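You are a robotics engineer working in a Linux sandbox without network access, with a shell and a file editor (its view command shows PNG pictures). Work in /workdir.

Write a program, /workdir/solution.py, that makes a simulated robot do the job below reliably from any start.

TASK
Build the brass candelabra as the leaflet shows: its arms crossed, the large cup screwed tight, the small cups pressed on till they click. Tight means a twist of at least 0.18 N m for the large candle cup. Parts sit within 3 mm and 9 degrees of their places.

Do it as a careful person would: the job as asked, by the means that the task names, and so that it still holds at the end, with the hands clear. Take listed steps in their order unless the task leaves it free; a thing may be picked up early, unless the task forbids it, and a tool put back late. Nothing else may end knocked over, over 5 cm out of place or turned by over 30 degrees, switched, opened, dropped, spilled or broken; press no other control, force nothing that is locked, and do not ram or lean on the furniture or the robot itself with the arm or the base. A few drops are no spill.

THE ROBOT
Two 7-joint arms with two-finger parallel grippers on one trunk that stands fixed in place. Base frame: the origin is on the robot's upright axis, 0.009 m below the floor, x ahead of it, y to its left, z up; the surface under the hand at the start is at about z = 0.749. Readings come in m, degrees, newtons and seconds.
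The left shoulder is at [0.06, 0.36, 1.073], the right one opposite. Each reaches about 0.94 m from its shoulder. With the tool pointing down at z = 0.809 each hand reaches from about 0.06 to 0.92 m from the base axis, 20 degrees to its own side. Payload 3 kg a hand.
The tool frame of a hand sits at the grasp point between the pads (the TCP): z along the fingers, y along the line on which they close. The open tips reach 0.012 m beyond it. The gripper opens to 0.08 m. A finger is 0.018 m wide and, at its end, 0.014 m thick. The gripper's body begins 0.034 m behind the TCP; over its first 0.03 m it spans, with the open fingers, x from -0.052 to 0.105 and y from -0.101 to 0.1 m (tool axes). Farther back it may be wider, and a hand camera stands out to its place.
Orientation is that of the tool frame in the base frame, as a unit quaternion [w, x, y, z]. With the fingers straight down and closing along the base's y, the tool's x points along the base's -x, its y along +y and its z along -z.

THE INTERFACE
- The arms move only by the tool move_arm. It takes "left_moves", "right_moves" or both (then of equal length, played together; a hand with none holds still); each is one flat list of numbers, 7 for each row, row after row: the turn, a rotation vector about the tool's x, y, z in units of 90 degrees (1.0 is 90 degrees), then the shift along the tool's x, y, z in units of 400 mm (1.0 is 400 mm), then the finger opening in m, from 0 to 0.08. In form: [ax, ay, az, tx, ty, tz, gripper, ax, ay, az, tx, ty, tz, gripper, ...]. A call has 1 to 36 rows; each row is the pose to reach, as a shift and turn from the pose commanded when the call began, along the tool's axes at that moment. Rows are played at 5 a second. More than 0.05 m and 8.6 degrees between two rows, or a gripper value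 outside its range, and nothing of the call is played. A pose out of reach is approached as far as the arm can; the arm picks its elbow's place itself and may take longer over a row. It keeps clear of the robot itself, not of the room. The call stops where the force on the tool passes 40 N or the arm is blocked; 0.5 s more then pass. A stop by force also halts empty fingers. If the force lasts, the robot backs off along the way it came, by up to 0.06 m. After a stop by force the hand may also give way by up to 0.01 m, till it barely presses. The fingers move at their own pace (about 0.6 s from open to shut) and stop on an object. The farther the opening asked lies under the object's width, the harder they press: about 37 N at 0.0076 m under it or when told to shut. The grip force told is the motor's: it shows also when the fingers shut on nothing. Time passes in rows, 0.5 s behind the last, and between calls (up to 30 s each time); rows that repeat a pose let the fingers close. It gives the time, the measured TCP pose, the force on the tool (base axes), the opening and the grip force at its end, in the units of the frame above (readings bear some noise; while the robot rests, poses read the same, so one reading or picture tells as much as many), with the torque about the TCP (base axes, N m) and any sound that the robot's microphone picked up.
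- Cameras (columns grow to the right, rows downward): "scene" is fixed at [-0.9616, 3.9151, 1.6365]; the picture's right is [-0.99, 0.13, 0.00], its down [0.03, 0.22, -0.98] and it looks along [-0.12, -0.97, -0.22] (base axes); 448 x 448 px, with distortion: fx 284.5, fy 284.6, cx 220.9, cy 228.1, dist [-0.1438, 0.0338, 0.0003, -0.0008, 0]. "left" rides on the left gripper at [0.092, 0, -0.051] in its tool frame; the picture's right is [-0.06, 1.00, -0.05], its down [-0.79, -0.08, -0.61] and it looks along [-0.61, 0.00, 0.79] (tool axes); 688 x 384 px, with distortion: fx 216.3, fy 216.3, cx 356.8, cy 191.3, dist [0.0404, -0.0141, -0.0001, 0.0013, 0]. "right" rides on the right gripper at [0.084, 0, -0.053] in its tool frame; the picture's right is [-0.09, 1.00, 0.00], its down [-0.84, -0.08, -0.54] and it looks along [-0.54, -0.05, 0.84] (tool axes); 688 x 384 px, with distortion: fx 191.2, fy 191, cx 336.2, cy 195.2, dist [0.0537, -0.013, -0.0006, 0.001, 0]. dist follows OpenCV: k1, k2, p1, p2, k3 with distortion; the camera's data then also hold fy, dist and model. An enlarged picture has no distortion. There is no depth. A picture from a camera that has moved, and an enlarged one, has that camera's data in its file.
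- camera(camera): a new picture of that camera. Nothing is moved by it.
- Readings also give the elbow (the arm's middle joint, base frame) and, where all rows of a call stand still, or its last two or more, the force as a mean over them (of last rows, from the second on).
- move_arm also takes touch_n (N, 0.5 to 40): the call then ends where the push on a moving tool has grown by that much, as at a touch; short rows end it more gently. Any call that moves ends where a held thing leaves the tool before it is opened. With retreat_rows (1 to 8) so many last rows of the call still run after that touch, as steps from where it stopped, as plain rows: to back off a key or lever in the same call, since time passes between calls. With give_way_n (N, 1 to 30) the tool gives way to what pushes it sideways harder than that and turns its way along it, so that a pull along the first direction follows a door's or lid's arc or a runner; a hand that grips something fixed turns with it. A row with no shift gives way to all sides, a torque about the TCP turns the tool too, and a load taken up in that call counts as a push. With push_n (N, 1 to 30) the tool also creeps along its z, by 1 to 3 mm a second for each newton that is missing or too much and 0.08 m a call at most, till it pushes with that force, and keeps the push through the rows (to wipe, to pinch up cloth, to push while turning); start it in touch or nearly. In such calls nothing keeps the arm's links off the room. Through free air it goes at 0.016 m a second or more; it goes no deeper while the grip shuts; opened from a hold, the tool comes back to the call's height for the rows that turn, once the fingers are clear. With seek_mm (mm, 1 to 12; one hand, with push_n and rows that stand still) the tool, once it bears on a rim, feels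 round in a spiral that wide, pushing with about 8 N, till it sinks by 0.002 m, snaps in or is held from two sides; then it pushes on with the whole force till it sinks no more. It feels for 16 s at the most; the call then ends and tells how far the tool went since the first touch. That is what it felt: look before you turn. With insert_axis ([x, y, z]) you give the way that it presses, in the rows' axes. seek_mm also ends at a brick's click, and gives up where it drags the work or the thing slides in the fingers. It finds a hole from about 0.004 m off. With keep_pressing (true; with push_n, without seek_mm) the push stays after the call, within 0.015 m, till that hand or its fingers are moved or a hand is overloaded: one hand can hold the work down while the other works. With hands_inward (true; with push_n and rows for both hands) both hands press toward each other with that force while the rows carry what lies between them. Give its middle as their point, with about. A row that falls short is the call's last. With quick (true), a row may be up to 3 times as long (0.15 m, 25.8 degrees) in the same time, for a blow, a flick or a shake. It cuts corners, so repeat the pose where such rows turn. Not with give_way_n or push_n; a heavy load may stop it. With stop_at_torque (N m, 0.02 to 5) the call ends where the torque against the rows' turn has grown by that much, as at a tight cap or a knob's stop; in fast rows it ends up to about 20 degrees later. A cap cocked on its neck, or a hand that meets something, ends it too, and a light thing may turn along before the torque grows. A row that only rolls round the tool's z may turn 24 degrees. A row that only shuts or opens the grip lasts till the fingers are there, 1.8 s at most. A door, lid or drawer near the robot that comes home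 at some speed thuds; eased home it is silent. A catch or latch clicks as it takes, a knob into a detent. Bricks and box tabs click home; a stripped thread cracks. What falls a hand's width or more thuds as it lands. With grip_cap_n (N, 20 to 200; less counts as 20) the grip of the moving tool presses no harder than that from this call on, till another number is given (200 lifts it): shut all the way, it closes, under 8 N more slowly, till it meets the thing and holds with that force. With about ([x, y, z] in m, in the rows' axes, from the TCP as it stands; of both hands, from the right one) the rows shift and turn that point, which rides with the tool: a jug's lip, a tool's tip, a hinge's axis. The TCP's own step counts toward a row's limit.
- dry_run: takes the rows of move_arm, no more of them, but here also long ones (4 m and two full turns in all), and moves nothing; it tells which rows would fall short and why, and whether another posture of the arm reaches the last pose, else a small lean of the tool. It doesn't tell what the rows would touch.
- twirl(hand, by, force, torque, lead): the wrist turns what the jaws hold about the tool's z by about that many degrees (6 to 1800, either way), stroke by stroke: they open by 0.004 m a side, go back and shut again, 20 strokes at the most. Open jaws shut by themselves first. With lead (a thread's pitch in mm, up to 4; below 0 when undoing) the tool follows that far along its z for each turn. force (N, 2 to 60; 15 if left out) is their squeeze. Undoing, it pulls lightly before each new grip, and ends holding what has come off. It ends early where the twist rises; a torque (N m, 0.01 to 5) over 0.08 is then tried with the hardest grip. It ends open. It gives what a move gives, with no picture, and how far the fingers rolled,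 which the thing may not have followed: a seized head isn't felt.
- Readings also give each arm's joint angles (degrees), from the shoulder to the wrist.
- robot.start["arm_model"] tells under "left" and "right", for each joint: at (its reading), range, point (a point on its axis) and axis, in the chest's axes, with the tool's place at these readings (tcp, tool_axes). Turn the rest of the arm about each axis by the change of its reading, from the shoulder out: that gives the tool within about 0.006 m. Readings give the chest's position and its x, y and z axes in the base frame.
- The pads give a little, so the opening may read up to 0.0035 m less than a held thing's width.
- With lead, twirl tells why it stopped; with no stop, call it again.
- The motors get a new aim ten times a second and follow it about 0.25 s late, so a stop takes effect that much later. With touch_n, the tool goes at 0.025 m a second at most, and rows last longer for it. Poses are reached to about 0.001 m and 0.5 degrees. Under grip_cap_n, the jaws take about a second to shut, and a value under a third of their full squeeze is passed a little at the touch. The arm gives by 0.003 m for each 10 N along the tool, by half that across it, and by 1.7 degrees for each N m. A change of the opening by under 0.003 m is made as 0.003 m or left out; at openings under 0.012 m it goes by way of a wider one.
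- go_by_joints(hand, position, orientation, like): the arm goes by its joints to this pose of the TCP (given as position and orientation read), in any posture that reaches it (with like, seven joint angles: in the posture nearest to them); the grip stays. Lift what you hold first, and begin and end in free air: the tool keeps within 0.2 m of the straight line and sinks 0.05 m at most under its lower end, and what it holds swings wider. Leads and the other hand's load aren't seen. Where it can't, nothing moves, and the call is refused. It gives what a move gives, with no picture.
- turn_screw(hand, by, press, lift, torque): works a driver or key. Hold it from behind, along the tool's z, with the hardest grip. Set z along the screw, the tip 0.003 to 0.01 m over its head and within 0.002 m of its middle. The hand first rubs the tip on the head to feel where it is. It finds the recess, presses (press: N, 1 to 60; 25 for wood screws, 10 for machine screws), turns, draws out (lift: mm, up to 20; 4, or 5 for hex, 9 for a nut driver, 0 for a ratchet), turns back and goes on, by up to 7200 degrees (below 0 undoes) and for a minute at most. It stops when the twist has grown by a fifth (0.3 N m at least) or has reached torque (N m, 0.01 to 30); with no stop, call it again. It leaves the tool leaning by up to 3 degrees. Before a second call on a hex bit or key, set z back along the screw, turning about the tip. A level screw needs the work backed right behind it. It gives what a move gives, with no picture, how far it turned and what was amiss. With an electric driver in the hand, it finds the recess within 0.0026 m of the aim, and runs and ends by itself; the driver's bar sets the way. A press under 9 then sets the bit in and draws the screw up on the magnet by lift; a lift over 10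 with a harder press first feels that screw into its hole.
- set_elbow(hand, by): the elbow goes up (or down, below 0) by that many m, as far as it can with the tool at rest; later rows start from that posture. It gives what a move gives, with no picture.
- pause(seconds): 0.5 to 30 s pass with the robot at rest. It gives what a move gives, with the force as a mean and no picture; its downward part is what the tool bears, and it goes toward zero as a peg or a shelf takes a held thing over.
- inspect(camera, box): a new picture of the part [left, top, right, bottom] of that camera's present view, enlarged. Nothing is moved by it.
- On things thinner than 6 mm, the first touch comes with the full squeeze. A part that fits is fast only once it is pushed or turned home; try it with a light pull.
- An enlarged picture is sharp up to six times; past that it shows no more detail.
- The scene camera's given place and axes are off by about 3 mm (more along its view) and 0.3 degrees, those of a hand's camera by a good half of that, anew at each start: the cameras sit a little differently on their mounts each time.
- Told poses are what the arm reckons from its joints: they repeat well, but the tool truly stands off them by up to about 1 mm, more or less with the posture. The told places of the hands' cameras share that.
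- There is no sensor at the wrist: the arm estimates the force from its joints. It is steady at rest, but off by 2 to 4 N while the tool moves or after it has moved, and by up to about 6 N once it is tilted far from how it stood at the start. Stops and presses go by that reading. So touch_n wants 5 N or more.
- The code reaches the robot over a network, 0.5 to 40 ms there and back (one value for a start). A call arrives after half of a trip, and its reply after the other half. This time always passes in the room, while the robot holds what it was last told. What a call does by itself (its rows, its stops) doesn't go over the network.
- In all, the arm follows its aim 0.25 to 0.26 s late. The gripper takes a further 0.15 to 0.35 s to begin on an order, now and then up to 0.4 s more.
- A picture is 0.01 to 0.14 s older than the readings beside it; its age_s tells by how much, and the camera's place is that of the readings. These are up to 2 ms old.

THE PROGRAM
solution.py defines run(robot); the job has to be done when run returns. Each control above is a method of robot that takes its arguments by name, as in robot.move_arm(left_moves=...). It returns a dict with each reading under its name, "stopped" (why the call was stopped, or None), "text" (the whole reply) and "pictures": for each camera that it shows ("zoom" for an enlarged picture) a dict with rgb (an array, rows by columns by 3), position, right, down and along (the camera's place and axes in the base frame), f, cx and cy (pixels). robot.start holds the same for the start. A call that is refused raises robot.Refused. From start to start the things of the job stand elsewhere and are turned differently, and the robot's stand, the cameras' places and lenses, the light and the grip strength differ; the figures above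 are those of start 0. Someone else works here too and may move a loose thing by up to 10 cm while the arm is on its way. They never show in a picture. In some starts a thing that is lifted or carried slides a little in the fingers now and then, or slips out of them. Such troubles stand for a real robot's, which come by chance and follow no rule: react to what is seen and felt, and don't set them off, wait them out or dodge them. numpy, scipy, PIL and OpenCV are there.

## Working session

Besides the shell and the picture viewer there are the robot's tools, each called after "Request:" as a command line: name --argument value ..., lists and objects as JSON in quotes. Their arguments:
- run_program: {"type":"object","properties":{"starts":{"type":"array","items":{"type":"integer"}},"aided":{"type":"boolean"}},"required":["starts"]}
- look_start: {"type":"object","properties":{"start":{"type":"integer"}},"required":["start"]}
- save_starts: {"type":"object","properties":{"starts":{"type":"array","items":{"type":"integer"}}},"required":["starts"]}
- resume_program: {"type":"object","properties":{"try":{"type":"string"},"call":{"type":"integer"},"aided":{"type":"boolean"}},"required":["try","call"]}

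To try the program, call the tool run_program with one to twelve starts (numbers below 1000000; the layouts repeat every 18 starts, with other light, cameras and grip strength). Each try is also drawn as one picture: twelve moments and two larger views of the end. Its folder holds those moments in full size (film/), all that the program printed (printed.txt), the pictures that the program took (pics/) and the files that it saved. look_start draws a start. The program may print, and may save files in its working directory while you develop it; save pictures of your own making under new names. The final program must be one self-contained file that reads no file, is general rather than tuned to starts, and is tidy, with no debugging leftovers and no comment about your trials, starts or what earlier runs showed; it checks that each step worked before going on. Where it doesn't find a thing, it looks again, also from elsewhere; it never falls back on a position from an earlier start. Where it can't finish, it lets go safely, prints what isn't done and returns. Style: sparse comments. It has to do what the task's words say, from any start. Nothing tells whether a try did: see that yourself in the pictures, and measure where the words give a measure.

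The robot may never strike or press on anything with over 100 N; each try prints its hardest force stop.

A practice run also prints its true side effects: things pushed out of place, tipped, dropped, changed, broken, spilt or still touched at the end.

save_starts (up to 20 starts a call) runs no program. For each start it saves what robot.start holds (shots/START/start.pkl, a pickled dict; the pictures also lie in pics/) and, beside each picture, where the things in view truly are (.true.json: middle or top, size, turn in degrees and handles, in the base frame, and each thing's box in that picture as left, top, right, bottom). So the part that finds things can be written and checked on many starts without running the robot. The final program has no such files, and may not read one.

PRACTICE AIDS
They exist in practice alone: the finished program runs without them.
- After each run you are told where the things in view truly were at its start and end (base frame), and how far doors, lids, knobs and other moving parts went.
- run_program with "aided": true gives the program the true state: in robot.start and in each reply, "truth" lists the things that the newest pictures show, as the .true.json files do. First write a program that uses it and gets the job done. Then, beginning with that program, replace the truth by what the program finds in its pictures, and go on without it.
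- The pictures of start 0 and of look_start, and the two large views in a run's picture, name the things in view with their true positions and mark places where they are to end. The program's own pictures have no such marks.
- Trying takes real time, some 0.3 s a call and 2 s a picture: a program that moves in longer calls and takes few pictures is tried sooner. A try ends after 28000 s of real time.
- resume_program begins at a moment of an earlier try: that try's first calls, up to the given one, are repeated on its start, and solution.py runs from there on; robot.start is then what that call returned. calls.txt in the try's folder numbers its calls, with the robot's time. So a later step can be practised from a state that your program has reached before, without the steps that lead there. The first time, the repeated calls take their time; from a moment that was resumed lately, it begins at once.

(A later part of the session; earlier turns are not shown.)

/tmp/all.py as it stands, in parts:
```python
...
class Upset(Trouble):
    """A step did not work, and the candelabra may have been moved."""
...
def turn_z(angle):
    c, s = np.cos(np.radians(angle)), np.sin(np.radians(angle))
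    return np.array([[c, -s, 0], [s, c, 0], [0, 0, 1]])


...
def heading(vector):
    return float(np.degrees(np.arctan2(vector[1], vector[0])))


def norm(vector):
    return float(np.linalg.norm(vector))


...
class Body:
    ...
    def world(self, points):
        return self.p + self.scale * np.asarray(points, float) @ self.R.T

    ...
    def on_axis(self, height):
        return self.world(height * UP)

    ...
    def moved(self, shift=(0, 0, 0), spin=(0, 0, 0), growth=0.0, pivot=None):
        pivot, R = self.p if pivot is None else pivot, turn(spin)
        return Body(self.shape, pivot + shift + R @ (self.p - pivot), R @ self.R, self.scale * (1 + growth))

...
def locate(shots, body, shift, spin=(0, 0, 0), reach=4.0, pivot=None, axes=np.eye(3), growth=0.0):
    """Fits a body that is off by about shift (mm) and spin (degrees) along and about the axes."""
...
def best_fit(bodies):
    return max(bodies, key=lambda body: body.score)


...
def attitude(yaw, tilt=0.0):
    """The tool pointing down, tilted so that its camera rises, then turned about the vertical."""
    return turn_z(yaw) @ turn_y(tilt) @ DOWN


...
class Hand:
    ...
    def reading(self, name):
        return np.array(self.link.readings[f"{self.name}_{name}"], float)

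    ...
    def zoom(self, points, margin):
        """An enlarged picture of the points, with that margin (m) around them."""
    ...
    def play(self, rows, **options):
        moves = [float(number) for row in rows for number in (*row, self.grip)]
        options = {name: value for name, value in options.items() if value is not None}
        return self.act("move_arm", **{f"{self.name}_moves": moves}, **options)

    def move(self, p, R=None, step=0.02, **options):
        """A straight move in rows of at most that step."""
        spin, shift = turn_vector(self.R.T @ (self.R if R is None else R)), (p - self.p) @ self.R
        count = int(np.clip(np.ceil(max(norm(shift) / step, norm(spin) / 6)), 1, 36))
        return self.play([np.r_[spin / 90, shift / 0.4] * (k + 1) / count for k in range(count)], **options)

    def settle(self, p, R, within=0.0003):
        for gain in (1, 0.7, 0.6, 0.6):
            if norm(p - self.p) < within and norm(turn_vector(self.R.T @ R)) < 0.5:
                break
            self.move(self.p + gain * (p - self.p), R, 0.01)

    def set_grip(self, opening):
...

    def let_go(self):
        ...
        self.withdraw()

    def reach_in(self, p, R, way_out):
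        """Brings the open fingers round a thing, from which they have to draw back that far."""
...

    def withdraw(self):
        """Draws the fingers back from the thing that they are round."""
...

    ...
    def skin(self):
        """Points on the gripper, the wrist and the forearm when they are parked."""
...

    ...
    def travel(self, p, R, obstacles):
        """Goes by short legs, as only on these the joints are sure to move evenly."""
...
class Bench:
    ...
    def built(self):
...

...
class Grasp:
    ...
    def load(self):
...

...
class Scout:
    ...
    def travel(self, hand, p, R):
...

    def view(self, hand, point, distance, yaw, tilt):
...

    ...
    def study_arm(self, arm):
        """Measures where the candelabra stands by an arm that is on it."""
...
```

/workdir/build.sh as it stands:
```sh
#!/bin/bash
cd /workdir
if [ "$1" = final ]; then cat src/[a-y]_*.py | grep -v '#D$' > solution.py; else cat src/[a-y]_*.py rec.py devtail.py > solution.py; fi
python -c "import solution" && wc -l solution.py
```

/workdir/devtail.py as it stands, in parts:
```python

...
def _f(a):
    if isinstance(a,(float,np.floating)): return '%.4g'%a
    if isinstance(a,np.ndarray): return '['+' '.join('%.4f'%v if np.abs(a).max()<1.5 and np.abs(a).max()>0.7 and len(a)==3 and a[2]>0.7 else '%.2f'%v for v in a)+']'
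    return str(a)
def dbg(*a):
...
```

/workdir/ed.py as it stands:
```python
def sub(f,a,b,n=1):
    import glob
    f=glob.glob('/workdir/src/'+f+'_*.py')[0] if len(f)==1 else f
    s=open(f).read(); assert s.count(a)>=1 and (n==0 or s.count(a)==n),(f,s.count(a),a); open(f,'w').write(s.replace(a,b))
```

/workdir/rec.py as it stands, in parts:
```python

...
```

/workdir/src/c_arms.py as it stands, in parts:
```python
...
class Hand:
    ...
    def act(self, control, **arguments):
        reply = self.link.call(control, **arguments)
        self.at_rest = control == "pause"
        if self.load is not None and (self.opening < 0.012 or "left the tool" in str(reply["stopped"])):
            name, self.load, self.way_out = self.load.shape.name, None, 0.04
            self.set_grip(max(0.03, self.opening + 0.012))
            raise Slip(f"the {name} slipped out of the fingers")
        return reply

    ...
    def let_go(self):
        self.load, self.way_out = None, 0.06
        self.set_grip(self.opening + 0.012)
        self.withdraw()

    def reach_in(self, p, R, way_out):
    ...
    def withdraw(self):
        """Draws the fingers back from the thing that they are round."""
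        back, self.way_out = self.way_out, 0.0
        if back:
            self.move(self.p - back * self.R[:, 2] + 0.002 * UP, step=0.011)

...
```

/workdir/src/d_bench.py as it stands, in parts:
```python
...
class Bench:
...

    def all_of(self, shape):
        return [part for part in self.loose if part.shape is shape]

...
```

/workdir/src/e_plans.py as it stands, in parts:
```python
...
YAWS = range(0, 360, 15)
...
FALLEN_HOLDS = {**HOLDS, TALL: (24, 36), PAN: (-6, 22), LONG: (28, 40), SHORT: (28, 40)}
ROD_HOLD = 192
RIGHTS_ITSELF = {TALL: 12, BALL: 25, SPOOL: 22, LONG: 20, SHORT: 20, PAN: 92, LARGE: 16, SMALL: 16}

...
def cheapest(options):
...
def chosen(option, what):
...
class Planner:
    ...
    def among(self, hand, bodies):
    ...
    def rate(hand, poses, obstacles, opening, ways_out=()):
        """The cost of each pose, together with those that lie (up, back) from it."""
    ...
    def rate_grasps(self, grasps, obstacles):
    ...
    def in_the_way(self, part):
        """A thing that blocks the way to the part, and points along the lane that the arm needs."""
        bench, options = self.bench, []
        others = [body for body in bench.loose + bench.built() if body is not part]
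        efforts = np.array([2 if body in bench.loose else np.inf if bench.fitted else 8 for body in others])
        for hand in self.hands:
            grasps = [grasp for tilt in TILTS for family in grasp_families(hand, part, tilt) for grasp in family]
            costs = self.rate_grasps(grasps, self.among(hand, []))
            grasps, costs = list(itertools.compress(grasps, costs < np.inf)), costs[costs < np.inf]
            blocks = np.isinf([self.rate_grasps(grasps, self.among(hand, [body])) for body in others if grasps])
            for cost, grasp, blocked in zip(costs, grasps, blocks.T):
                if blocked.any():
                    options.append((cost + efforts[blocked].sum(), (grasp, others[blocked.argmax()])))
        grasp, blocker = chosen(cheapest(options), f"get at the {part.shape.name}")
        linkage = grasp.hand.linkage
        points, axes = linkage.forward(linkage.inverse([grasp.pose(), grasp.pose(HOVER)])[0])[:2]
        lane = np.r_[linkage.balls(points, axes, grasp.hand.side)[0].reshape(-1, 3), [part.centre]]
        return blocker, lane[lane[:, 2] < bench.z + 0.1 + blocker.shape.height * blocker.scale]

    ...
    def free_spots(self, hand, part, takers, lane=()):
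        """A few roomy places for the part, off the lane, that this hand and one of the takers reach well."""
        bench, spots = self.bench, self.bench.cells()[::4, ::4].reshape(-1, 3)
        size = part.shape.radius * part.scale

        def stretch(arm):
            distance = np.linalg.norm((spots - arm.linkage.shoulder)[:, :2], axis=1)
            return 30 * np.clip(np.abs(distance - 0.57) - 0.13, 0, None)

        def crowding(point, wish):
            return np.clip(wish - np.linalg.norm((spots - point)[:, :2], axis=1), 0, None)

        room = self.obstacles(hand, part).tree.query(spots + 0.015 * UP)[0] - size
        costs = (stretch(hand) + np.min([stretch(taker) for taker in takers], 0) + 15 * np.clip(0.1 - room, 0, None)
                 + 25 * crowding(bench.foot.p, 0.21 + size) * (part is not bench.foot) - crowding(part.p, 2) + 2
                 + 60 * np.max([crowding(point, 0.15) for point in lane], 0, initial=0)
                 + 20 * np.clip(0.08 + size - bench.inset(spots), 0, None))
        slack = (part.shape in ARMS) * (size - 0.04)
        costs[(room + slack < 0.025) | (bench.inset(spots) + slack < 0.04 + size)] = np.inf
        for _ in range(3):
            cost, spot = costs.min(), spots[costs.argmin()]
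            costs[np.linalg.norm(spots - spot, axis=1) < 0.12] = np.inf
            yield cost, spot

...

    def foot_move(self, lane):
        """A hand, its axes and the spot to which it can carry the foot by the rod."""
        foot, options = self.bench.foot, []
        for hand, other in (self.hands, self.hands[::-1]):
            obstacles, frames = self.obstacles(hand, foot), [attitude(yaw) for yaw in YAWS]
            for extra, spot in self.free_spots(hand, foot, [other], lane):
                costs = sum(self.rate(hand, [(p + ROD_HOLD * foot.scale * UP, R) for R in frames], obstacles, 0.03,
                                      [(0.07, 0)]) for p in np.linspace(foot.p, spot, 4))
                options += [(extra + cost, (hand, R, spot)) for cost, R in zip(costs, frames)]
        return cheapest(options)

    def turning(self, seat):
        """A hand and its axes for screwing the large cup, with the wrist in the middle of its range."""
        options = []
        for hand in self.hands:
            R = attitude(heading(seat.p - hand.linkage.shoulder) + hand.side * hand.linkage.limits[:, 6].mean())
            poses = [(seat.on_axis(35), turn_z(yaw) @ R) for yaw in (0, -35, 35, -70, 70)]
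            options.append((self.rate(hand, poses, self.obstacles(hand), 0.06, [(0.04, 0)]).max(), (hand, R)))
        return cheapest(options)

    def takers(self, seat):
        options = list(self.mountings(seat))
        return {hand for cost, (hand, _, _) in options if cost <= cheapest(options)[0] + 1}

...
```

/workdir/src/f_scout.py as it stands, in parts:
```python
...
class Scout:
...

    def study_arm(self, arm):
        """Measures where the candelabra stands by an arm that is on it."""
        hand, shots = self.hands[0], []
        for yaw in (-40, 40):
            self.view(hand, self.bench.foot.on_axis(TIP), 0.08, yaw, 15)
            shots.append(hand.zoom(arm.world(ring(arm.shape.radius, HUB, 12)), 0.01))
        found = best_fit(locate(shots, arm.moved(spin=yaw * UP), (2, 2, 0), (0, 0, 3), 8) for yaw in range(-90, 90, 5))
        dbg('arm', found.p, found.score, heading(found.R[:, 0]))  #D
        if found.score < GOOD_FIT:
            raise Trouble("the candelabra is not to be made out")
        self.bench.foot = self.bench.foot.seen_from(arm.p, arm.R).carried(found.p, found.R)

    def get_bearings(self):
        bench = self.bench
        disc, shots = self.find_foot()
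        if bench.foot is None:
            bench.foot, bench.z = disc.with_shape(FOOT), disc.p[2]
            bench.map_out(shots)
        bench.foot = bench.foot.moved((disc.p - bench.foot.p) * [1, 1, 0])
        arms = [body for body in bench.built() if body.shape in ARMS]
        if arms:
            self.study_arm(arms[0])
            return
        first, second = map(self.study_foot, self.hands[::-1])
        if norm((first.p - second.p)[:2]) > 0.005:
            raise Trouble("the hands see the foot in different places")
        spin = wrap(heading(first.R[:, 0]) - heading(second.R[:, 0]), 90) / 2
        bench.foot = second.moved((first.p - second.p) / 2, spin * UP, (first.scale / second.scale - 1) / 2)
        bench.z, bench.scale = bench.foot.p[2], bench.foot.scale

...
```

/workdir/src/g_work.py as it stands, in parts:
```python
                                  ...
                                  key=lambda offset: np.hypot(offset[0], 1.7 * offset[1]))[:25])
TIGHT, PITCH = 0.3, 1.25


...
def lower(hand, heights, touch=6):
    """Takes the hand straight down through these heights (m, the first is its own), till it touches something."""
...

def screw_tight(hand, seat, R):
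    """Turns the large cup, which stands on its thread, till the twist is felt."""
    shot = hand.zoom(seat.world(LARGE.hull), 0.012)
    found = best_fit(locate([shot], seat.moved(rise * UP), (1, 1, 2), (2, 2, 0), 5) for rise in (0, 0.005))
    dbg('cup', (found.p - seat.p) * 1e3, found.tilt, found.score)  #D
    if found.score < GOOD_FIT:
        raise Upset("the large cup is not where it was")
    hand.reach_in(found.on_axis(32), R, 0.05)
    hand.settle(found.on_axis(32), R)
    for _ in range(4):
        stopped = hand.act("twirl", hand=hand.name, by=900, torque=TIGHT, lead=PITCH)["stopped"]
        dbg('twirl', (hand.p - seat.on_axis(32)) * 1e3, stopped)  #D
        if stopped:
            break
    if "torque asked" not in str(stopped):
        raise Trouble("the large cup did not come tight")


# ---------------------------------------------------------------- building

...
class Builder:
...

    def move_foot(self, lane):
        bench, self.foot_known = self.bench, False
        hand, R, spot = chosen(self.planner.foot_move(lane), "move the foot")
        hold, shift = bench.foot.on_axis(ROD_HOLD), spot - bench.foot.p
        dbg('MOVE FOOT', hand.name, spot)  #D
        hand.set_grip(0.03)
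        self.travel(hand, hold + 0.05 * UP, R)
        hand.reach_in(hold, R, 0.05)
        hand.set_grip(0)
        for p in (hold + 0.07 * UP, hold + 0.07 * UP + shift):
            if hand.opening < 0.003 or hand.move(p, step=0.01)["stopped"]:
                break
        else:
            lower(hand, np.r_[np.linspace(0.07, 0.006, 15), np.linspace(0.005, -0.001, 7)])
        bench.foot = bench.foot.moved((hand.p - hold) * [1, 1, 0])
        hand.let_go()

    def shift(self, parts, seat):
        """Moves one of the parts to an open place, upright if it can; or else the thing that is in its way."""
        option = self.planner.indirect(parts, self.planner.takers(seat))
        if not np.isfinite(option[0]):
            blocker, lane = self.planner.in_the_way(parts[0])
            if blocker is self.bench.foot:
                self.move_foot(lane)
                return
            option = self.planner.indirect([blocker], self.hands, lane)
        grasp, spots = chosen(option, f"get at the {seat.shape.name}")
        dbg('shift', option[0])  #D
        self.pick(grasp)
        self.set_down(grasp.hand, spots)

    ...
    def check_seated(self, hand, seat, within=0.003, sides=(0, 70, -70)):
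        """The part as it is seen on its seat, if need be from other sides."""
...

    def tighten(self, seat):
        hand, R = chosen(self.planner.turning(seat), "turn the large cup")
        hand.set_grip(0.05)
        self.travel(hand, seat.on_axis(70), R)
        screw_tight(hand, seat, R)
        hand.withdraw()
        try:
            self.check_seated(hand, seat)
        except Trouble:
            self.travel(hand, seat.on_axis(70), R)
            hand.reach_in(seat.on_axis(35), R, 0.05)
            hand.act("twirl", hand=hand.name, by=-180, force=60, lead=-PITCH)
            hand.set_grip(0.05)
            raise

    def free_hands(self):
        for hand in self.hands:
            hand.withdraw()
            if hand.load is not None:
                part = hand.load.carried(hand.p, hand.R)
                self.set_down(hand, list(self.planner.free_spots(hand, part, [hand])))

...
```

View /workdir/v/a.png

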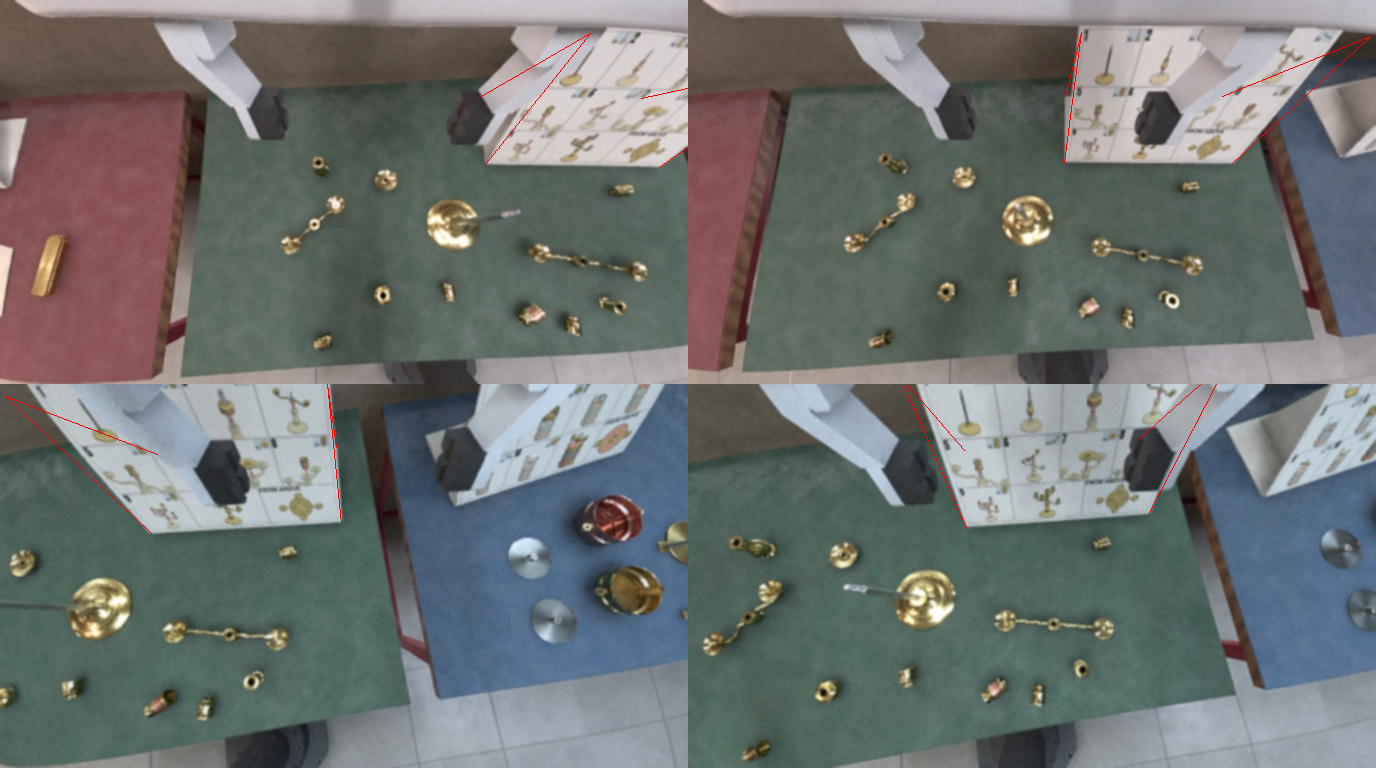

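```bash
cd /workdir && python - <<'E'
from ed import sub
import re
s=open('src/g_work.py').read()
a=s.index('def screw_tight'); b=s.index('# ---------------------------------------------------------------- building')
s=s[:a]+'''def twist_home(hand, R):
    """Turns the large cup bit by bit, bearing down so that the foot stays put; tells if it has come tight."""
    hand.move(hand.p, turn_z(45) @ R)
    hand.set_grip(0)
    twists = [0.0, 0.0]
    while len(twists) < 14 and sorted(twists)[-2] < TIGHT:
        hand.play([(0, 0, angle / 90, 0, 0, 0) for angle in (0, 4, 8)], push_n=10)
        twists.append(hand.reading("wrist_torque")[2])
    dbg('twists', np.array(twists[2:]), hand.p, hand.reading("gripper_force"))  #D
    hand.set_grip(0.045)
    return sorted(twists)[-2] >= TIGHT


def screw_tight(hand, seat, R):
    """Screws the large cup, which stands on its thread, down on the pan and tight."""
    shot = hand.zoom(seat.world(LARGE.hull), 0.012)
    found = best_fit(locate([shot], seat.moved(rise * UP), (1, 1, 2), (2, 2, 0), 5) for rise in (0, 0.005))
    dbg('cup', (found.p - seat.p) * 1e3, found.tilt, found.score)  #D
    if found.score < GOOD_FIT:
        raise Upset("the large cup is not where it was")
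    hand.reach_in(found.on_axis(32), R, 0.05)
    hand.settle(found.on_axis(32), R)
    for _ in range(8):
        reply = hand.act("twirl", hand=hand.name, by=900, torque=SNUG, lead=PITCH)
        dbg('twirl', (hand.p - seat.on_axis(32)) * 1e3, reply["fingers rolled"], reply["stopped"])  #D
        if reply["stopped"] and (hand.p - seat.on_axis(32))[2] < 0.0035:
            if twist_home(hand, R):
                return
            break
        if reply["fingers rolled"] < 20:
            hand.act("twirl", hand=hand.name, by=-180, force=60, lead=-PITCH)
            hand.set_grip(0.045)
        hand.move(hand.p, R)
    raise Upset("the large cup did not come tight")


'''+s[b:]
a=s.index('    def tighten'); b=s.index('    def free_hands')
s=s[:a]+'''    def tighten(self, seat):
        hand, R = chosen(self.planner.turning(seat), "turn the large cup")
        hand.set_grip(0.05)
        self.travel(hand, seat.on_axis(70), R)
        screw_tight(hand, seat, R)
        hand.withdraw()
        self.scout.study_arm(hand)
        self.check_seated(hand, self.bench.built()[-1])

'''+s[b:]
a=s.index('    def move_foot'); b=s.index('    def shift')
s=s[:a]+'''    def move_foot(self, lane):
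        """Carries the foot, with what is on it, out of the lane."""
        bench = self.bench
        hand, R, spot = chosen(self.planner.foot_move(lane), "move the foot")
        (hold, width), shift, rise = bench.handle(), spot - bench.foot.p, self.planner.rise_to(spot)
        dbg('MOVE FOOT', hand.name, spot, rise)  #D
        hand.set_grip(width + 0.02)
        self.travel(hand, hold + 0.05 * UP, R)
        self.foot_known = False
        hand.reach_in(hold, R, 0.05)
        hand.set_grip(0)
        for p in (hold + rise * UP, hold + rise * UP + shift):
            if hand.opening < 0.003 or hand.move(p, step=0.01)["stopped"]:
                break
            dbg('   carry', (hand.p - hold) * 1e3, hand.opening, hand.reading("contact_force"))  #D
        if hand.opening > 0.003:
            lower(hand, np.arange(hand.p[2], hold[2] - 0.009, -0.002), 10)
        bench.foot = bench.foot.moved((hand.p - hold) * [1, 1, 0])
        hand.let_go()

'''+s[b:]
open('src/g_work.py','w').write(s)
sub('g','TIGHT, PITCH = 0.3, 1.25\n','''# Twists in N m; TIGHT lies well over what the task asks, as the wrist's reading is rough.
SNUG, TIGHT, PITCH = 0.15, 0.33, 1.25
''')
sub('g','if blocker is self.bench.foot:','if blocker not in self.bench.loose:')
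sub('f','''    def study_arm(self, arm):
        """Measures where the candelabra stands by an arm that is on it."""
        hand, shots = self.hands[0], []
        for yaw in (-40, 40):
            self.view(hand, self.bench.foot.on_axis(TIP), 0.08, yaw, 15)
''','''    def study_arm(self, hand):
        """Measures where the candelabra stands by its long arm."""
        arm, shots = next(body for body in self.bench.built() if body.shape is LONG), []
        for yaw in (-40, 40):
            self.view(hand, self.bench.foot.on_axis(TIP), 0.08, heading(arm.p - hand.linkage.shoulder) + yaw, 15)
''')
sub('f','''        arms = [body for body in bench.built() if body.shape in ARMS]
        if arms:
            self.study_arm(arms[0])
            return
''','''        if any(body.shape is LONG for body in bench.fitted):
            self.study_arm(min(self.hands, key=lambda hand: norm(hand.linkage.shoulder - disc.p)))
            return
''')
sub('d','''    def all_of(self, shape):''','''    def handle(self):
        """Where the candelabra can be carried, by its rod or its large cup, and its width there."""
        free = [height for shape, height in STACK.items() if all(part.shape is not shape for part in self.fitted)]
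        height, width = (max(192, free[0] + 14.5), 8) if free else (STACK[LARGE] + 29, 30)
        return self.foot.on_axis(height), width * self.scale

    def all_of(self, shape):''')
sub('e','ROD_HOLD = 192\n','')
s=open('src/e_plans.py').read()
a=s.index('    def foot_move'); b=s.index('    def turning')
s=s[:a]+'''    def foot_move(self, lane):
        """A hand, its axes and the spot to which it can carry the foot."""
        bench, options = self.bench, []
        (hold, width), frames = bench.handle(), [attitude(yaw) for yaw in YAWS]
        for hand, other in (self.hands, self.hands[::-1]):
            obstacles = self.among(hand, bench.loose)
            gripping = self.rate(hand, [(hold, R) for R in frames],
                                 self.among(hand, [body for body in bench.built() if body.shape is SMALL]), width + 0.02)
            for extra, spot in self.free_spots(hand, bench.foot, [other], lane):
                costs = sum(self.rate(hand, [(p, R) for R in frames], obstacles, width, [(self.rise_to(spot), 0)])
                            for p in np.linspace(hold, hold + spot - bench.foot.p, 4))
                options += [(extra + cost, (hand, R, spot)) for cost, R in zip(gripping + costs, frames)]
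        return cheapest(options)

    def rise_to(self, spot):
        """How high the foot has to be lifted on its way to the spot."""
        bench = self.bench
        way = cKDTree(np.linspace(bench.foot.p, spot, 20)[2:, :2])
        skins = [part.world(part.shape.skin) for part in bench.loose]
        tops = [skin[:, 2].max() for skin in skins if way.query(skin[:, :2])[0].min() < 66 * bench.scale]
        return max(tops, default=bench.z) - bench.z + 0.016

'''+s[b:]
open('src/e_plans.py','w').write(s)
sub('e','''        others = [body for body in bench.loose + bench.built() if body is not part]
        efforts = np.array([2 if body in bench.loose else np.inf if bench.fitted else 8 for body in others])
''','''        others = [[body] for body in bench.loose if body is not part] + [bench.built()]
        efforts = np.r_[np.full(len(others) - 1, 2), 12]
''')
sub('e','''            blocks = np.isinf([self.rate_grasps(grasps, self.among(hand, [body])) for body in others if grasps])
''','''            blocks = np.isinf([self.rate_grasps(grasps, self.among(hand, bodies)) for bodies in others if grasps])
''')
sub('e','(grasp, others[blocked.argmax()])','(grasp, others[blocked.argmax()][0])')
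sub('e','''        room = self.obstacles(hand, part).tree.query(spots + 0.015 * UP)[0] - size
''','''        obstacles = self.among(hand, bench.loose) if part is bench.foot else self.obstacles(hand, part)
        room = obstacles.tree.query(spots + 0.015 * UP)[0] - size
''')
E
sed -n '/def free_spots/,/def best_setting/p' src/e_plans.py
```

```text
    def free_spots(self, hand, part, takers, lane=()):
        """A few roomy places for the part, off the lane, that this hand and one of the takers reach well."""
        bench, spots = self.bench, self.bench.cells()[::4, ::4].reshape(-1, 3)
        size = part.shape.radius * part.scale

        def stretch(arm):
            distance = np.linalg.norm((spots - arm.linkage.shoulder)[:, :2], axis=1)
            return 30 * np.clip(np.abs(distance - 0.57) - 0.13, 0, None)

        def crowding(point, wish):
            return np.clip(wish - np.linalg.norm((spots - point)[:, :2], axis=1), 0, None)

        obstacles = self.among(hand, bench.loose) if part is bench.foot else self.obstacles(hand, part)
        room = obstacles.tree.query(spots + 0.015 * UP)[0] - size
        costs = (stretch(hand) + np.min([stretch(taker) for taker in takers], 0) + 15 * np.clip(0.1 - room, 0, None)
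                 + 25 * crowding(bench.foot.p, 0.21 + size) * (part is not bench.foot) - crowding(part.p, 2) + 2
                 + 60 * np.max([crowding(point, 0.15) for point in lane], 0, initial=0)
                 + 20 * np.clip(0.08 + size - bench.inset(spots), 0, None))
        slack = (part.shape in ARMS) * (size - 0.04)
        costs[(room + slack < 0.025) | (bench.inset(spots) + slack < 0.04 + size)] = np.inf
        for _ in range(3):
            cost, spot = costs.min(), spots[costs.argmin()]
            costs[np.linalg.norm(spots - spot, axis=1) < 0.12] = np.inf
            yield cost, spot

    def best_setting(self, hand, load, spots, obstacles):
```

```bash
cd /workdir && python - <<'E'
from ed import sub
sub('e','''        room = obstacles.tree.query(spots + 0.015 * UP)[0] - size
''','''        room = obstacles.tree.query(spots + 0.015 * UP)[0] - size
        if part is bench.foot:
            aloft = spots + 0.18 * UP
            room = np.minimum(room, np.minimum(obstacles.tree.query(aloft)[0], obstacles.room(aloft)) - 0.135)
''')
E
./build.sh
```

```text
1946 solution.py
```

Request:
run_program --starts '[16,10,19,24]' --aided true

```text
start 16: the program ran to its end; ended at 602 s after 368 calls; force stops 0; side effects: none; picture: runs/021_start16/film.png
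truly, at the start (base frame, m): tall stem piece middle [0.668, 0.143, 0.773], turned -124.0 degrees; copper-banded stem ball middle [0.5, -0.054, 0.756], turned 12.0 degrees; long candelabra arm middle [0.471, 0.315, 0.761], turned 134.0 degrees; short stem spool middle [0.448, 0.036, 0.758], turned -38.0 degrees; short candelabra arm middle [0.527, -0.193, 0.761], turned -75.0 degrees; drip pan middle [0.7, 0.277, 0.751], turned 56.0 degrees; small candle cup middle [0.581, 0.277, 0.759], turned -85.0 degrees; small candle cup middle [0.428, 0.163, 0.759], turned -126.0 degrees; small candle cup middle [0.439, -0.072, 0.759], turned -160.0 degrees; small candle cup middle [0.576, -0.035, 0.759], turned -71.0 degrees; candelabra leaflet middle [0.757, -0.183, 0.883], turned -92.0 degrees; candelabra foot middle [0.561, 0.096, 0.841], turned -127.0 degrees
truly, at the end (base frame, m): tall stem piece middle [0.56, 0.091, 0.803], turned 137.0 degrees; copper-banded stem ball middle [0.56, 0.091, 0.842], turned 29.0 degrees; long candelabra arm middle [0.559, 0.092, 0.87], turned 51.0 degrees; short stem spool middle [0.56, 0.091, 0.884], turned 2.0 degrees; short candelabra arm middle [0.56, 0.091, 0.913], turned -39.0 degrees; drip pan middle [0.56, 0.091, 0.92], turned -10.0 degrees; large candle cup middle [0.559, 0.091, 0.945], turned -40.0 degrees; small candle cup middle [0.581, 0.277, 0.759], turned -85.0 degrees; small candle cup middle [0.428, 0.163, 0.759], turned -126.0 degrees; small candle cup middle [0.439, -0.072, 0.759], turned -160.0 degrees; small candle cup middle [0.576, -0.035, 0.759], turned -71.0 degrees
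CRASH np.abs(a).max()<1.5 and np.abs(a).max()>0.7 and len(a)==3 and a[2]>0.7 else '%.2f'%v for v in a)+']'
                                                                                                                                                               ^
TypeError: iteration over a 0-d array

['285 364 TROUBLE the large cup slipped out of the fingers']

start 10: the program ran to its end; ended at 604 s after 364 calls; force stops 0; side effects: none; picture: runs/021_start10/film.png
truly, at the start (base frame, m): tall stem piece middle [0.706, 0.478, 0.778], turned 57.0 degrees; copper-banded stem ball middle [0.41, 0.319, 0.759], turned -131.0 degrees; long candelabra arm middle [0.503, -0.127, 0.765], turned -99.0 degrees; short stem spool middle [0.411, -0.177, 0.761], turned 179.0 degrees; short candelabra arm middle [0.564, 0.485, 0.765], turned -46.0 degrees; drip pan middle [0.682, 0.312, 0.754], turned 24.0 degrees; large candle cup middle [0.383, 0.0, 0.762], turned 33.0 degrees; small candle cup middle [0.422, 0.17, 0.759], turned 99.0 degrees; small candle cup middle [0.67, -0.247, 0.759], turned 10.0 degrees; small candle cup middle [0.311, 0.449, 0.759], turned 20.0 degrees; small candle cup middle [0.369, -0.087, 0.759], turned -99.0 degrees; candelabra leaflet middle [0.834, -0.157, 0.88], turned -90.0 degrees; candelabra foot middle [0.577, 0.146, 0.855], turned -123.0 degrees
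truly, at the end (base frame, m): tall stem piece middle [0.617, 0.09, 0.812], turned 58.0 degrees; copper-banded stem ball middle [0.618, 0.089, 0.856], turned 132.0 degrees; long candelabra arm middle [0.618, 0.09, 0.887], turned -148.0 degrees; short stem spool middle [0.618, 0.09, 0.902], turned -161.0 degrees; short candelabra arm middle [0.618, 0.09, 0.935], turned -58.0 degrees; drip pan middle [0.618, 0.089, 0.943], turned 86.0 degrees; large candle cup middle [0.618, 0.09, 0.972], turned -14.0 degrees; small candle cup middle [0.422, 0.17, 0.759], turned 99.0 degrees; small candle cup middle [0.67, -0.247, 0.759], turned 10.0 degrees; small candle cup middle [0.311, 0.449, 0.759], turned 20.0 degrees; small candle cup middle [0.369, -0.087, 0.759], turned -99.0 degrees; candelabra leaflet middle [0.834, -0.157, 0.88], turned -90.0 degrees; candelabra foot middle [0.618, 0.09, 0.855], turned -147.0 degrees
CRASH np.abs(a).max()<1.5 and np.abs(a).max()>0.7 and len(a)==3 and a[2]>0.7 else '%.2f'%v for v in a)+']'
                                                                                                                                                               ^
TypeError: iteration over a 0-d array

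['127 156 TROUBLE the stem ball is not as it seemed']

start 19: the program ran to its end; ended at 578 s after 361 calls; force stops 0; side effects: none; picture: runs/021_start19/film.png
truly, at the start (base frame, m): tall stem piece middle [0.372, 0.004, 0.779], turned -30.0 degrees; copper-banded stem ball middle [0.485, 0.152, 0.76], turned 23.0 degrees; long candelabra arm middle [0.465, 0.269, 0.766], turned 14.0 degrees; short candelabra arm middle [0.486, -0.403, 0.766], turned 176.0 degrees; drip pan middle [0.356, 0.099, 0.755], turned -42.0 degrees; large candle cup middle [0.618, 0.12, 0.763], turned 151.0 degrees; small candle cup middle [0.421, -0.195, 0.761], turned -176.0 degrees; small candle cup middle [0.429, -0.276, 0.761], turned -89.0 degrees; small candle cup middle [0.501, -0.213, 0.761], turned 138.0 degrees; small candle cup middle [0.427, -0.09, 0.761], turned 57.0 degrees; candelabra leaflet middle [0.769, -0.274, 0.876], turned -95.0 degrees; candelabra foot middle [0.565, 0.013, 0.854], turned -125.0 degrees
truly, at the end (base frame, m): tall stem piece middle [0.656, -0.137, 0.82], turned -102.0 degrees; copper-banded stem ball middle [0.662, -0.138, 0.863], turned -112.0 degrees; long candelabra arm middle [0.667, -0.138, 0.893], turned 17.0 degrees; short stem spool middle [0.669, -0.138, 0.907], turned 82.0 degrees; short candelabra arm middle [0.674, -0.138, 0.939], turned -73.0 degrees; drip pan middle [0.675, -0.138, 0.947], turned -66.0 degrees; large candle cup middle [0.679, -0.138, 0.974], turned 166.0 degrees; small candle cup middle [0.421, -0.195, 0.761], turned -176.0 degrees; small candle cup middle [0.429, -0.276, 0.761], turned -89.0 degrees; small candle cup middle [0.501, -0.213, 0.761], turned 138.0 degrees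; small candle cup middle [0.427, -0.09, 0.761], turned 57.0 degrees; candelabra leaflet middle [0.835, -0.302, 0.876], turned -110.0 degrees; candelabra foot middle [0.662, -0.137, 0.862], turned -163.0 degrees
CRASH np.abs(a).max()<1.5 and np.abs(a).max()>0.7 and len(a)==3 and a[2]>0.7 else '%.2f'%v for v in a)+']'
                                                                                                                                                               ^
TypeError: iteration over a 0-d array

[]

start 24: the program ran to its end; ended at 746 s after 496 calls; force stops 0; side effects: none; picture: runs/021_start24/film.png
truly, at the start (base frame, m): tall stem piece middle [0.878, 0.005, 0.76], turned 42.0 degrees; copper-banded stem ball middle [0.659, -0.165, 0.742], turned 45.0 degrees; long candelabra arm middle [0.678, -0.28, 0.748], turned -113.0 degrees; short stem spool middle [0.478, -0.273, 0.744], turned 128.0 degrees; short candelabra arm middle [0.774, 0.367, 0.748], turned 27.0 degrees; drip pan middle [0.852, 0.14, 0.738], turned 173.0 degrees; large candle cup middle [0.718, 0.209, 0.745], turned -84.0 degrees; small candle cup middle [0.556, 0.168, 0.745], turned 105.0 degrees; small candle cup middle [0.592, 0.216, 0.745], turned -84.0 degrees; small candle cup middle [0.489, -0.119, 0.745], turned -95.0 degrees; small candle cup middle [0.536, -0.135, 0.745], turned -147.0 degrees; candelabra leaflet middle [0.866, -0.267, 0.86], turned -83.0 degrees; candelabra foot middle [0.635, 0.067, 0.83], turned -99.0 degrees
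truly, at the end (base frame, m): tall stem piece middle [0.591, -0.563, 0.812], turned 60.0 degrees; copper-banded stem ball middle [0.599, -0.583, 0.846], turned 21.0 degrees; long candelabra arm middle [0.606, -0.598, 0.869], turned 179.0 degrees; short stem spool middle [0.609, -0.606, 0.88], turned 33.0 degrees; short candelabra arm middle [0.615, -0.621, 0.905], turned 79.0 degrees; drip pan middle [0.616, -0.625, 0.911], turned -136.0 degrees; large candle cup middle [0.622, -0.638, 0.933], turned 28.0 degrees; small candle cup middle [0.556, 0.168, 0.745], turned 105.0 degrees; small candle cup middle [0.592, 0.216, 0.745], turned -84.0 degrees; small candle cup middle [0.489, -0.119, 0.745], turned -95.0 degrees; small candle cup middle [0.52, -0.41, 0.745], turned -118.0 degrees; candelabra foot middle [0.599, -0.583, 0.845], turned 178.0 degrees; candelabra leaflet middle [0.866, -0.267, 0.86], turned -83.0 degrees
CRASH np.abs(a).max()<1.5 and np.abs(a).max()>0.7 and len(a)==3 and a[2]>0.7 else '%.2f'%v for v in a)+']'
                                                                                                                                                               ^
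TypeError: iteration over a 0-d array

['351 460 TROUBLE the short arm is not as it seemed']
```

```bash
cd /workdir && python - <<'E'
from ed import sub
sub('c','''        self.load, self.way_out = None, 0.06
        self.set_grip(self.opening + 0.012)
        self.withdraw()
''','''        self.load, self.way_out = None, 0.06
        self.withdraw()
''')
sub('c','''        """Draws the fingers back from the thing that they are round."""
        back, self.way_out = self.way_out, 0.0
''','''        """Opens the fingers, unless they carry a load, and draws them back from the thing that they are round."""
        if self.load is None and not self.grip:
            self.set_grip(max(0.03, self.opening + 0.012))
        back, self.way_out = self.way_out, 0.0
''')
sub('c','''            self.set_grip(max(0.03, self.opening + 0.012))
            raise Slip''','''            raise Slip''')
sub('devtail.py','''    if isinstance(a,(float,np.floating))''','''    if isinstance(a,np.ndarray) and a.ndim==0: a=float(a)
    if isinstance(a,(float,np.floating))''')
E
python - <<'E'
import pickle,glob
for d in sorted(glob.glob('/workdir/runs/021*')):
    log=pickle.load(open(d+'/log.pkl','rb')); print(d)
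    print([l[:110] for l in open(d+'/dbg.txt') if ' twirl ' in l or ' cup [' in l])
    print([(r[h+'_wrist_torque'][2],r[h+'_position'][2]) for n,kw,r in log if kw.get('push_n')==10 for h in ('left','right') if h+'_moves' in kw])
E
python tw.py 021_start16 | cut -c1-150; ./build.sh
```

```text
/workdir/runs/021_start10
['348 457 cup [0.50 -0.03 6.66] 0.2037 0.6637\n', '354 529 twirl [0.59 0.13 1.58] 900 None\n', '356 592 twirl [0.49 -0.47 -2.22] 770 the twist at the wrist rose to the torque asked for\n']
[(0.42, 0.9841), (0.32, 0.984), (0.53, 0.9839)]
/workdir/runs/021_start16
['346 447 cup [0.16 -0.24 5.15] 0.1238 0.7111\n', '352 517 twirl [-0.19 0.29 2.78] 900 None\n', '354 580 twirl [0.3078 -0.2089 0.8826] 822 the twist at the wrist rose to the torque asked for\n']
[(0.15, 0.9585), (0.08, 0.9585), (0.18, 0.9584), (0.3, 0.9584), (0.21, 0.9584), (0.39, 0.9586), (0.11, 0.9586), (0.36, 0.9586)]
/workdir/runs/021_start19
['343 441 cup [1.07 0.51 4.59] 0.07209 0.7828\n', '349 512 twirl [0.5034 0.5628 1.0193] 900 None\n', '351 564 twirl [1.00 1.46 -1.28] 590 the twist at the wrist rose to the torque asked for\n']
[(0.05, 0.9794), (0.19, 0.9794), (0.32, 0.9794), (0.54, 0.9793), (0.63, 0.9793)]
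/workdir/runs/021_start24
['481 632 cup [0.19 -0.97 4.10] 0.1523 0.7226\n', '487 700 twirl [0.00 -0.64 1.59] 900 None\n', '489 737 twirl [0.40 -0.54 0.59] 335 the twist at the wrist rose to the torque asked for\n']
[(0.38, 0.9483), (0.34, 0.9483)]
runs/021_start16
   349 foot [0.561 0.096 0.841] -127 cup [0.561 0.096 0.951] -39 pan [0.561 0.096 0.92 ] -8 arm [0.56  0.096 0.87 ] 53
   352 twirl 900 None ['fingers rolled: 900.0'] [0.5607 0.0965 0.9601] [-0.1, -2.6, -1.2] [0.27, -0.14, -0.05]
   353 foot [0.561 0.096 0.841] -127 cup [0.561 0.096 0.948] 145 pan [0.561 0.096 0.92 ] -8 arm [0.56  0.096 0.87 ] 53
   354 twirl 900 the twist at the wrist rose to the torque asked for ['fingers rolled: 822.0'] [0.5612 0.096  0.9582] [-0.8, -1.5, -0.3] [0.0, -0.01, 
   355 foot [0.561 0.096 0.841] -127 cup [0.561 0.096 0.946] -2 pan [0.561 0.096 0.92 ] -8 arm [0.56  0.096 0.87 ] 53
   356 foot [0.561 0.096 0.841] -127 cup [0.561 0.096 0.946] -2 pan [0.561 0.096 0.92 ] -8 arm [0.561 0.096 0.87 ] 53
   357 foot [0.561 0.096 0.842] -128 cup [0.561 0.096 0.946] -3 pan [0.561 0.096 0.92 ] -8 arm [0.561 0.096 0.87 ] 52
   358 foot [0.561 0.096 0.841] -128 cup [0.561 0.096 0.946] -11 pan [0.561 0.096 0.92 ] -8 arm [0.561 0.096 0.87 ] 52
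   359 foot [0.561 0.096 0.841] -128 cup [0.561 0.096 0.946] -19 pan [0.561 0.096 0.92 ] -8 arm [0.561 0.096 0.87 ] 52
   360 foot [0.561 0.096 0.841] -128 cup [0.561 0.096 0.945] -27 pan [0.561 0.096 0.92 ] -8 arm [0.561 0.096 0.87 ] 52
   361 foot [0.561 0.096 0.841] -128 cup [0.561 0.096 0.945] -34 pan [0.561 0.096 0.92 ] -8 arm [0.561 0.096 0.87 ] 52
   362 foot [0.561 0.096 0.841] -128 cup [0.561 0.096 0.945] -36 pan [0.561 0.096 0.92 ] -8 arm [0.561 0.096 0.87 ] 52
   364 foot [0.561 0.096 0.841] -128 cup [0.561 0.096 0.945] -38 pan [0.561 0.096 0.92 ] -8 arm [0.561 0.096 0.87 ] 52
   365 foot [0.559 0.091 0.841] -129 cup [0.559 0.091 0.945] -40 pan [0.56  0.091 0.92 ] -10 arm [0.559 0.092 0.87 ] 51
1947 solution.py
```

```bash
cd /workdir && sed -n 351,361p runs/021_start19/calls.txt; cat > exp10.py <<'E'
import numpy as np
def run(robot):
    h='right' if robot.start['right_position'][2]<robot.start['left_position'][2] else 'left'
    def mv(rows,**k): return robot.move_arm(**{h+'_moves':[float(x) for r in rows for x in r]},**k)
    for rep in range(2):
        r=mv([[0]*7]*2); out=[r[h+'_gripper_force']]
        for i in range(12):
            r=mv([[0,0,a/90,0,0,0,0] for a in (0,4,8)],push_n=10); T={t['name']:t for t in r['truth']}
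            f,c=T.get('candelabra foot'),T.get('large candle cup')
            out.append((r[h+'_wrist_torque'][2],int(f['yaw']),c and int(c['yaw']-f['yaw'])%360,round(r[h+'_position'][2]*1e3-970,1),r.get('heard','')))
        print(out)
        mv([[0]*6+[0.045]]*2); mv([[0,0,-20*i/90,0,0,0,0.045] for i in (1,2,3,4,4.5)])
E
cp exp10.py solution.py
```

```text
351 564.1 s twirl
352 566.2 s move_arm
353 568.0 s move_arm
354 569.1 s move_arm
355 570.2 s move_arm
356 571.3 s move_arm
357 572.4 s move_arm
358 573.5 s move_arm
359 575.0 s move_arm
360 576.5 s go_by_joints
361 577.8 s go_by_joints
```

Request:
resume_program --try "021_start19" --call 352 --aided true

```text
start 19: the program ran to its end; ended at 602 s after 30 calls; force stops 0; side effects: the hand isn't clear of ca pan; picture: runs/022_start19/film.png
truly, at the start (base frame, m): tall stem piece middle [0.372, 0.004, 0.779], turned -30.0 degrees; copper-banded stem ball middle [0.485, 0.152, 0.76], turned 23.0 degrees; long candelabra arm middle [0.465, 0.269, 0.766], turned 14.0 degrees; short candelabra arm middle [0.486, -0.403, 0.766], turned 176.0 degrees; drip pan middle [0.356, 0.099, 0.755], turned -42.0 degrees; large candle cup middle [0.618, 0.12, 0.763], turned 151.0 degrees; small candle cup middle [0.421, -0.195, 0.761], turned -176.0 degrees; small candle cup middle [0.429, -0.276, 0.761], turned -89.0 degrees; small candle cup middle [0.501, -0.213, 0.761], turned 138.0 degrees; small candle cup middle [0.427, -0.09, 0.761], turned 57.0 degrees; candelabra leaflet middle [0.769, -0.274, 0.876], turned -95.0 degrees; candelabra foot middle [0.565, 0.013, 0.854], turned -125.0 degrees
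truly, at the end (base frame, m): tall stem piece middle [0.566, 0.014, 0.811], turned -65.0 degrees; copper-banded stem ball middle [0.565, 0.014, 0.854], turned -75.0 degrees; long candelabra arm middle [0.566, 0.014, 0.885], turned 54.0 degrees; short stem spool middle [0.566, 0.014, 0.9], turned 119.0 degrees; short candelabra arm middle [0.565, 0.014, 0.932], turned -36.0 degrees; drip pan middle [0.566, 0.014, 0.939], turned -28.0 degrees; large candle cup middle [0.566, 0.014, 0.967], turned -164.0 degrees; small candle cup middle [0.421, -0.195, 0.761], turned -176.0 degrees; small candle cup middle [0.501, -0.213, 0.761], turned 138.0 degrees; small candle cup middle [0.427, -0.09, 0.761], turned 57.0 degrees; candelabra foot middle [0.566, 0.014, 0.854], turned -126.0 degrees; candelabra leaflet middle [0.769, -0.274, 0.876], turned -95.0 degrees
[32.2, (0.05, -125, 0, 9.5, ''), (0.19, -125, 352, 9.5, ''), (0.39, -125, 344, 9.5, ''), (0.46, -125, 336, 9.4, ''), (0.7, -125, 329, 9.4, ''), (0.64, -125, 328, 9.0, ''), (0.49, -125, 328, 8.6, ''), (0.23, -125, 328, 8.1, ''), (0.62, -125, 326, 7.8, ''), (0.71, -125, 324, 7.6, ''), (0.59, -125, 324, 7.2, ''), (0.29, -125, 323, 7.0, '')]
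[31.6, (0.54, -125, 323, 2.0, ''), (0.42, -125, 323, 1.5, ''), (0.3, -125, 323, 1.0, ''), (0.17, -125, 323, 0.5, ''), (0.67, -125, 322, 0.3, ''), (0.52, -125, 322, 0.0, ''), (0.5, -125, 322, -0.4, ''), (0.15, -125, 322, -1.2, ''), (0.53, -125, 322, -1.3, ''), (0.47, -126, 322, -1.5, ''), (0.41, -126, 322, -1.8, ''), (0.38, -126, 322, -2.1, '')]
```

```bash
cd /workdir && python - <<'E'
from ed import sub
sub('g','''    twists = [0.0, 0.0]
    while len(twists) < 14 and sorted(twists)[-2] < TIGHT:
        hand.play([(0, 0, angle / 90, 0, 0, 0) for angle in (0, 4, 8)], push_n=10)
        twists.append(hand.reading("wrist_torque")[2])
    dbg('twists', np.array(twists[2:]), hand.p, hand.reading("gripper_force"))  #D
    hand.set_grip(0.045)
    return sorted(twists)[-2] >= TIGHT
''','''    twists = np.zeros(0)
    while len(twists) < 12 and (twists >= TIGHT).sum() < 3:
        hand.play([(0, 0, angle / 90, 0, 0, 0) for angle in (0, 4, 8)], push_n=10)
        twists = np.append(twists, hand.reading("wrist_torque")[2])
    dbg('twists', twists, hand.p, hand.reading("gripper_force"))  #D
    return (twists >= TIGHT).sum() >= 2
''')
E
./build.sh
```

```text
1946 solution.py
```

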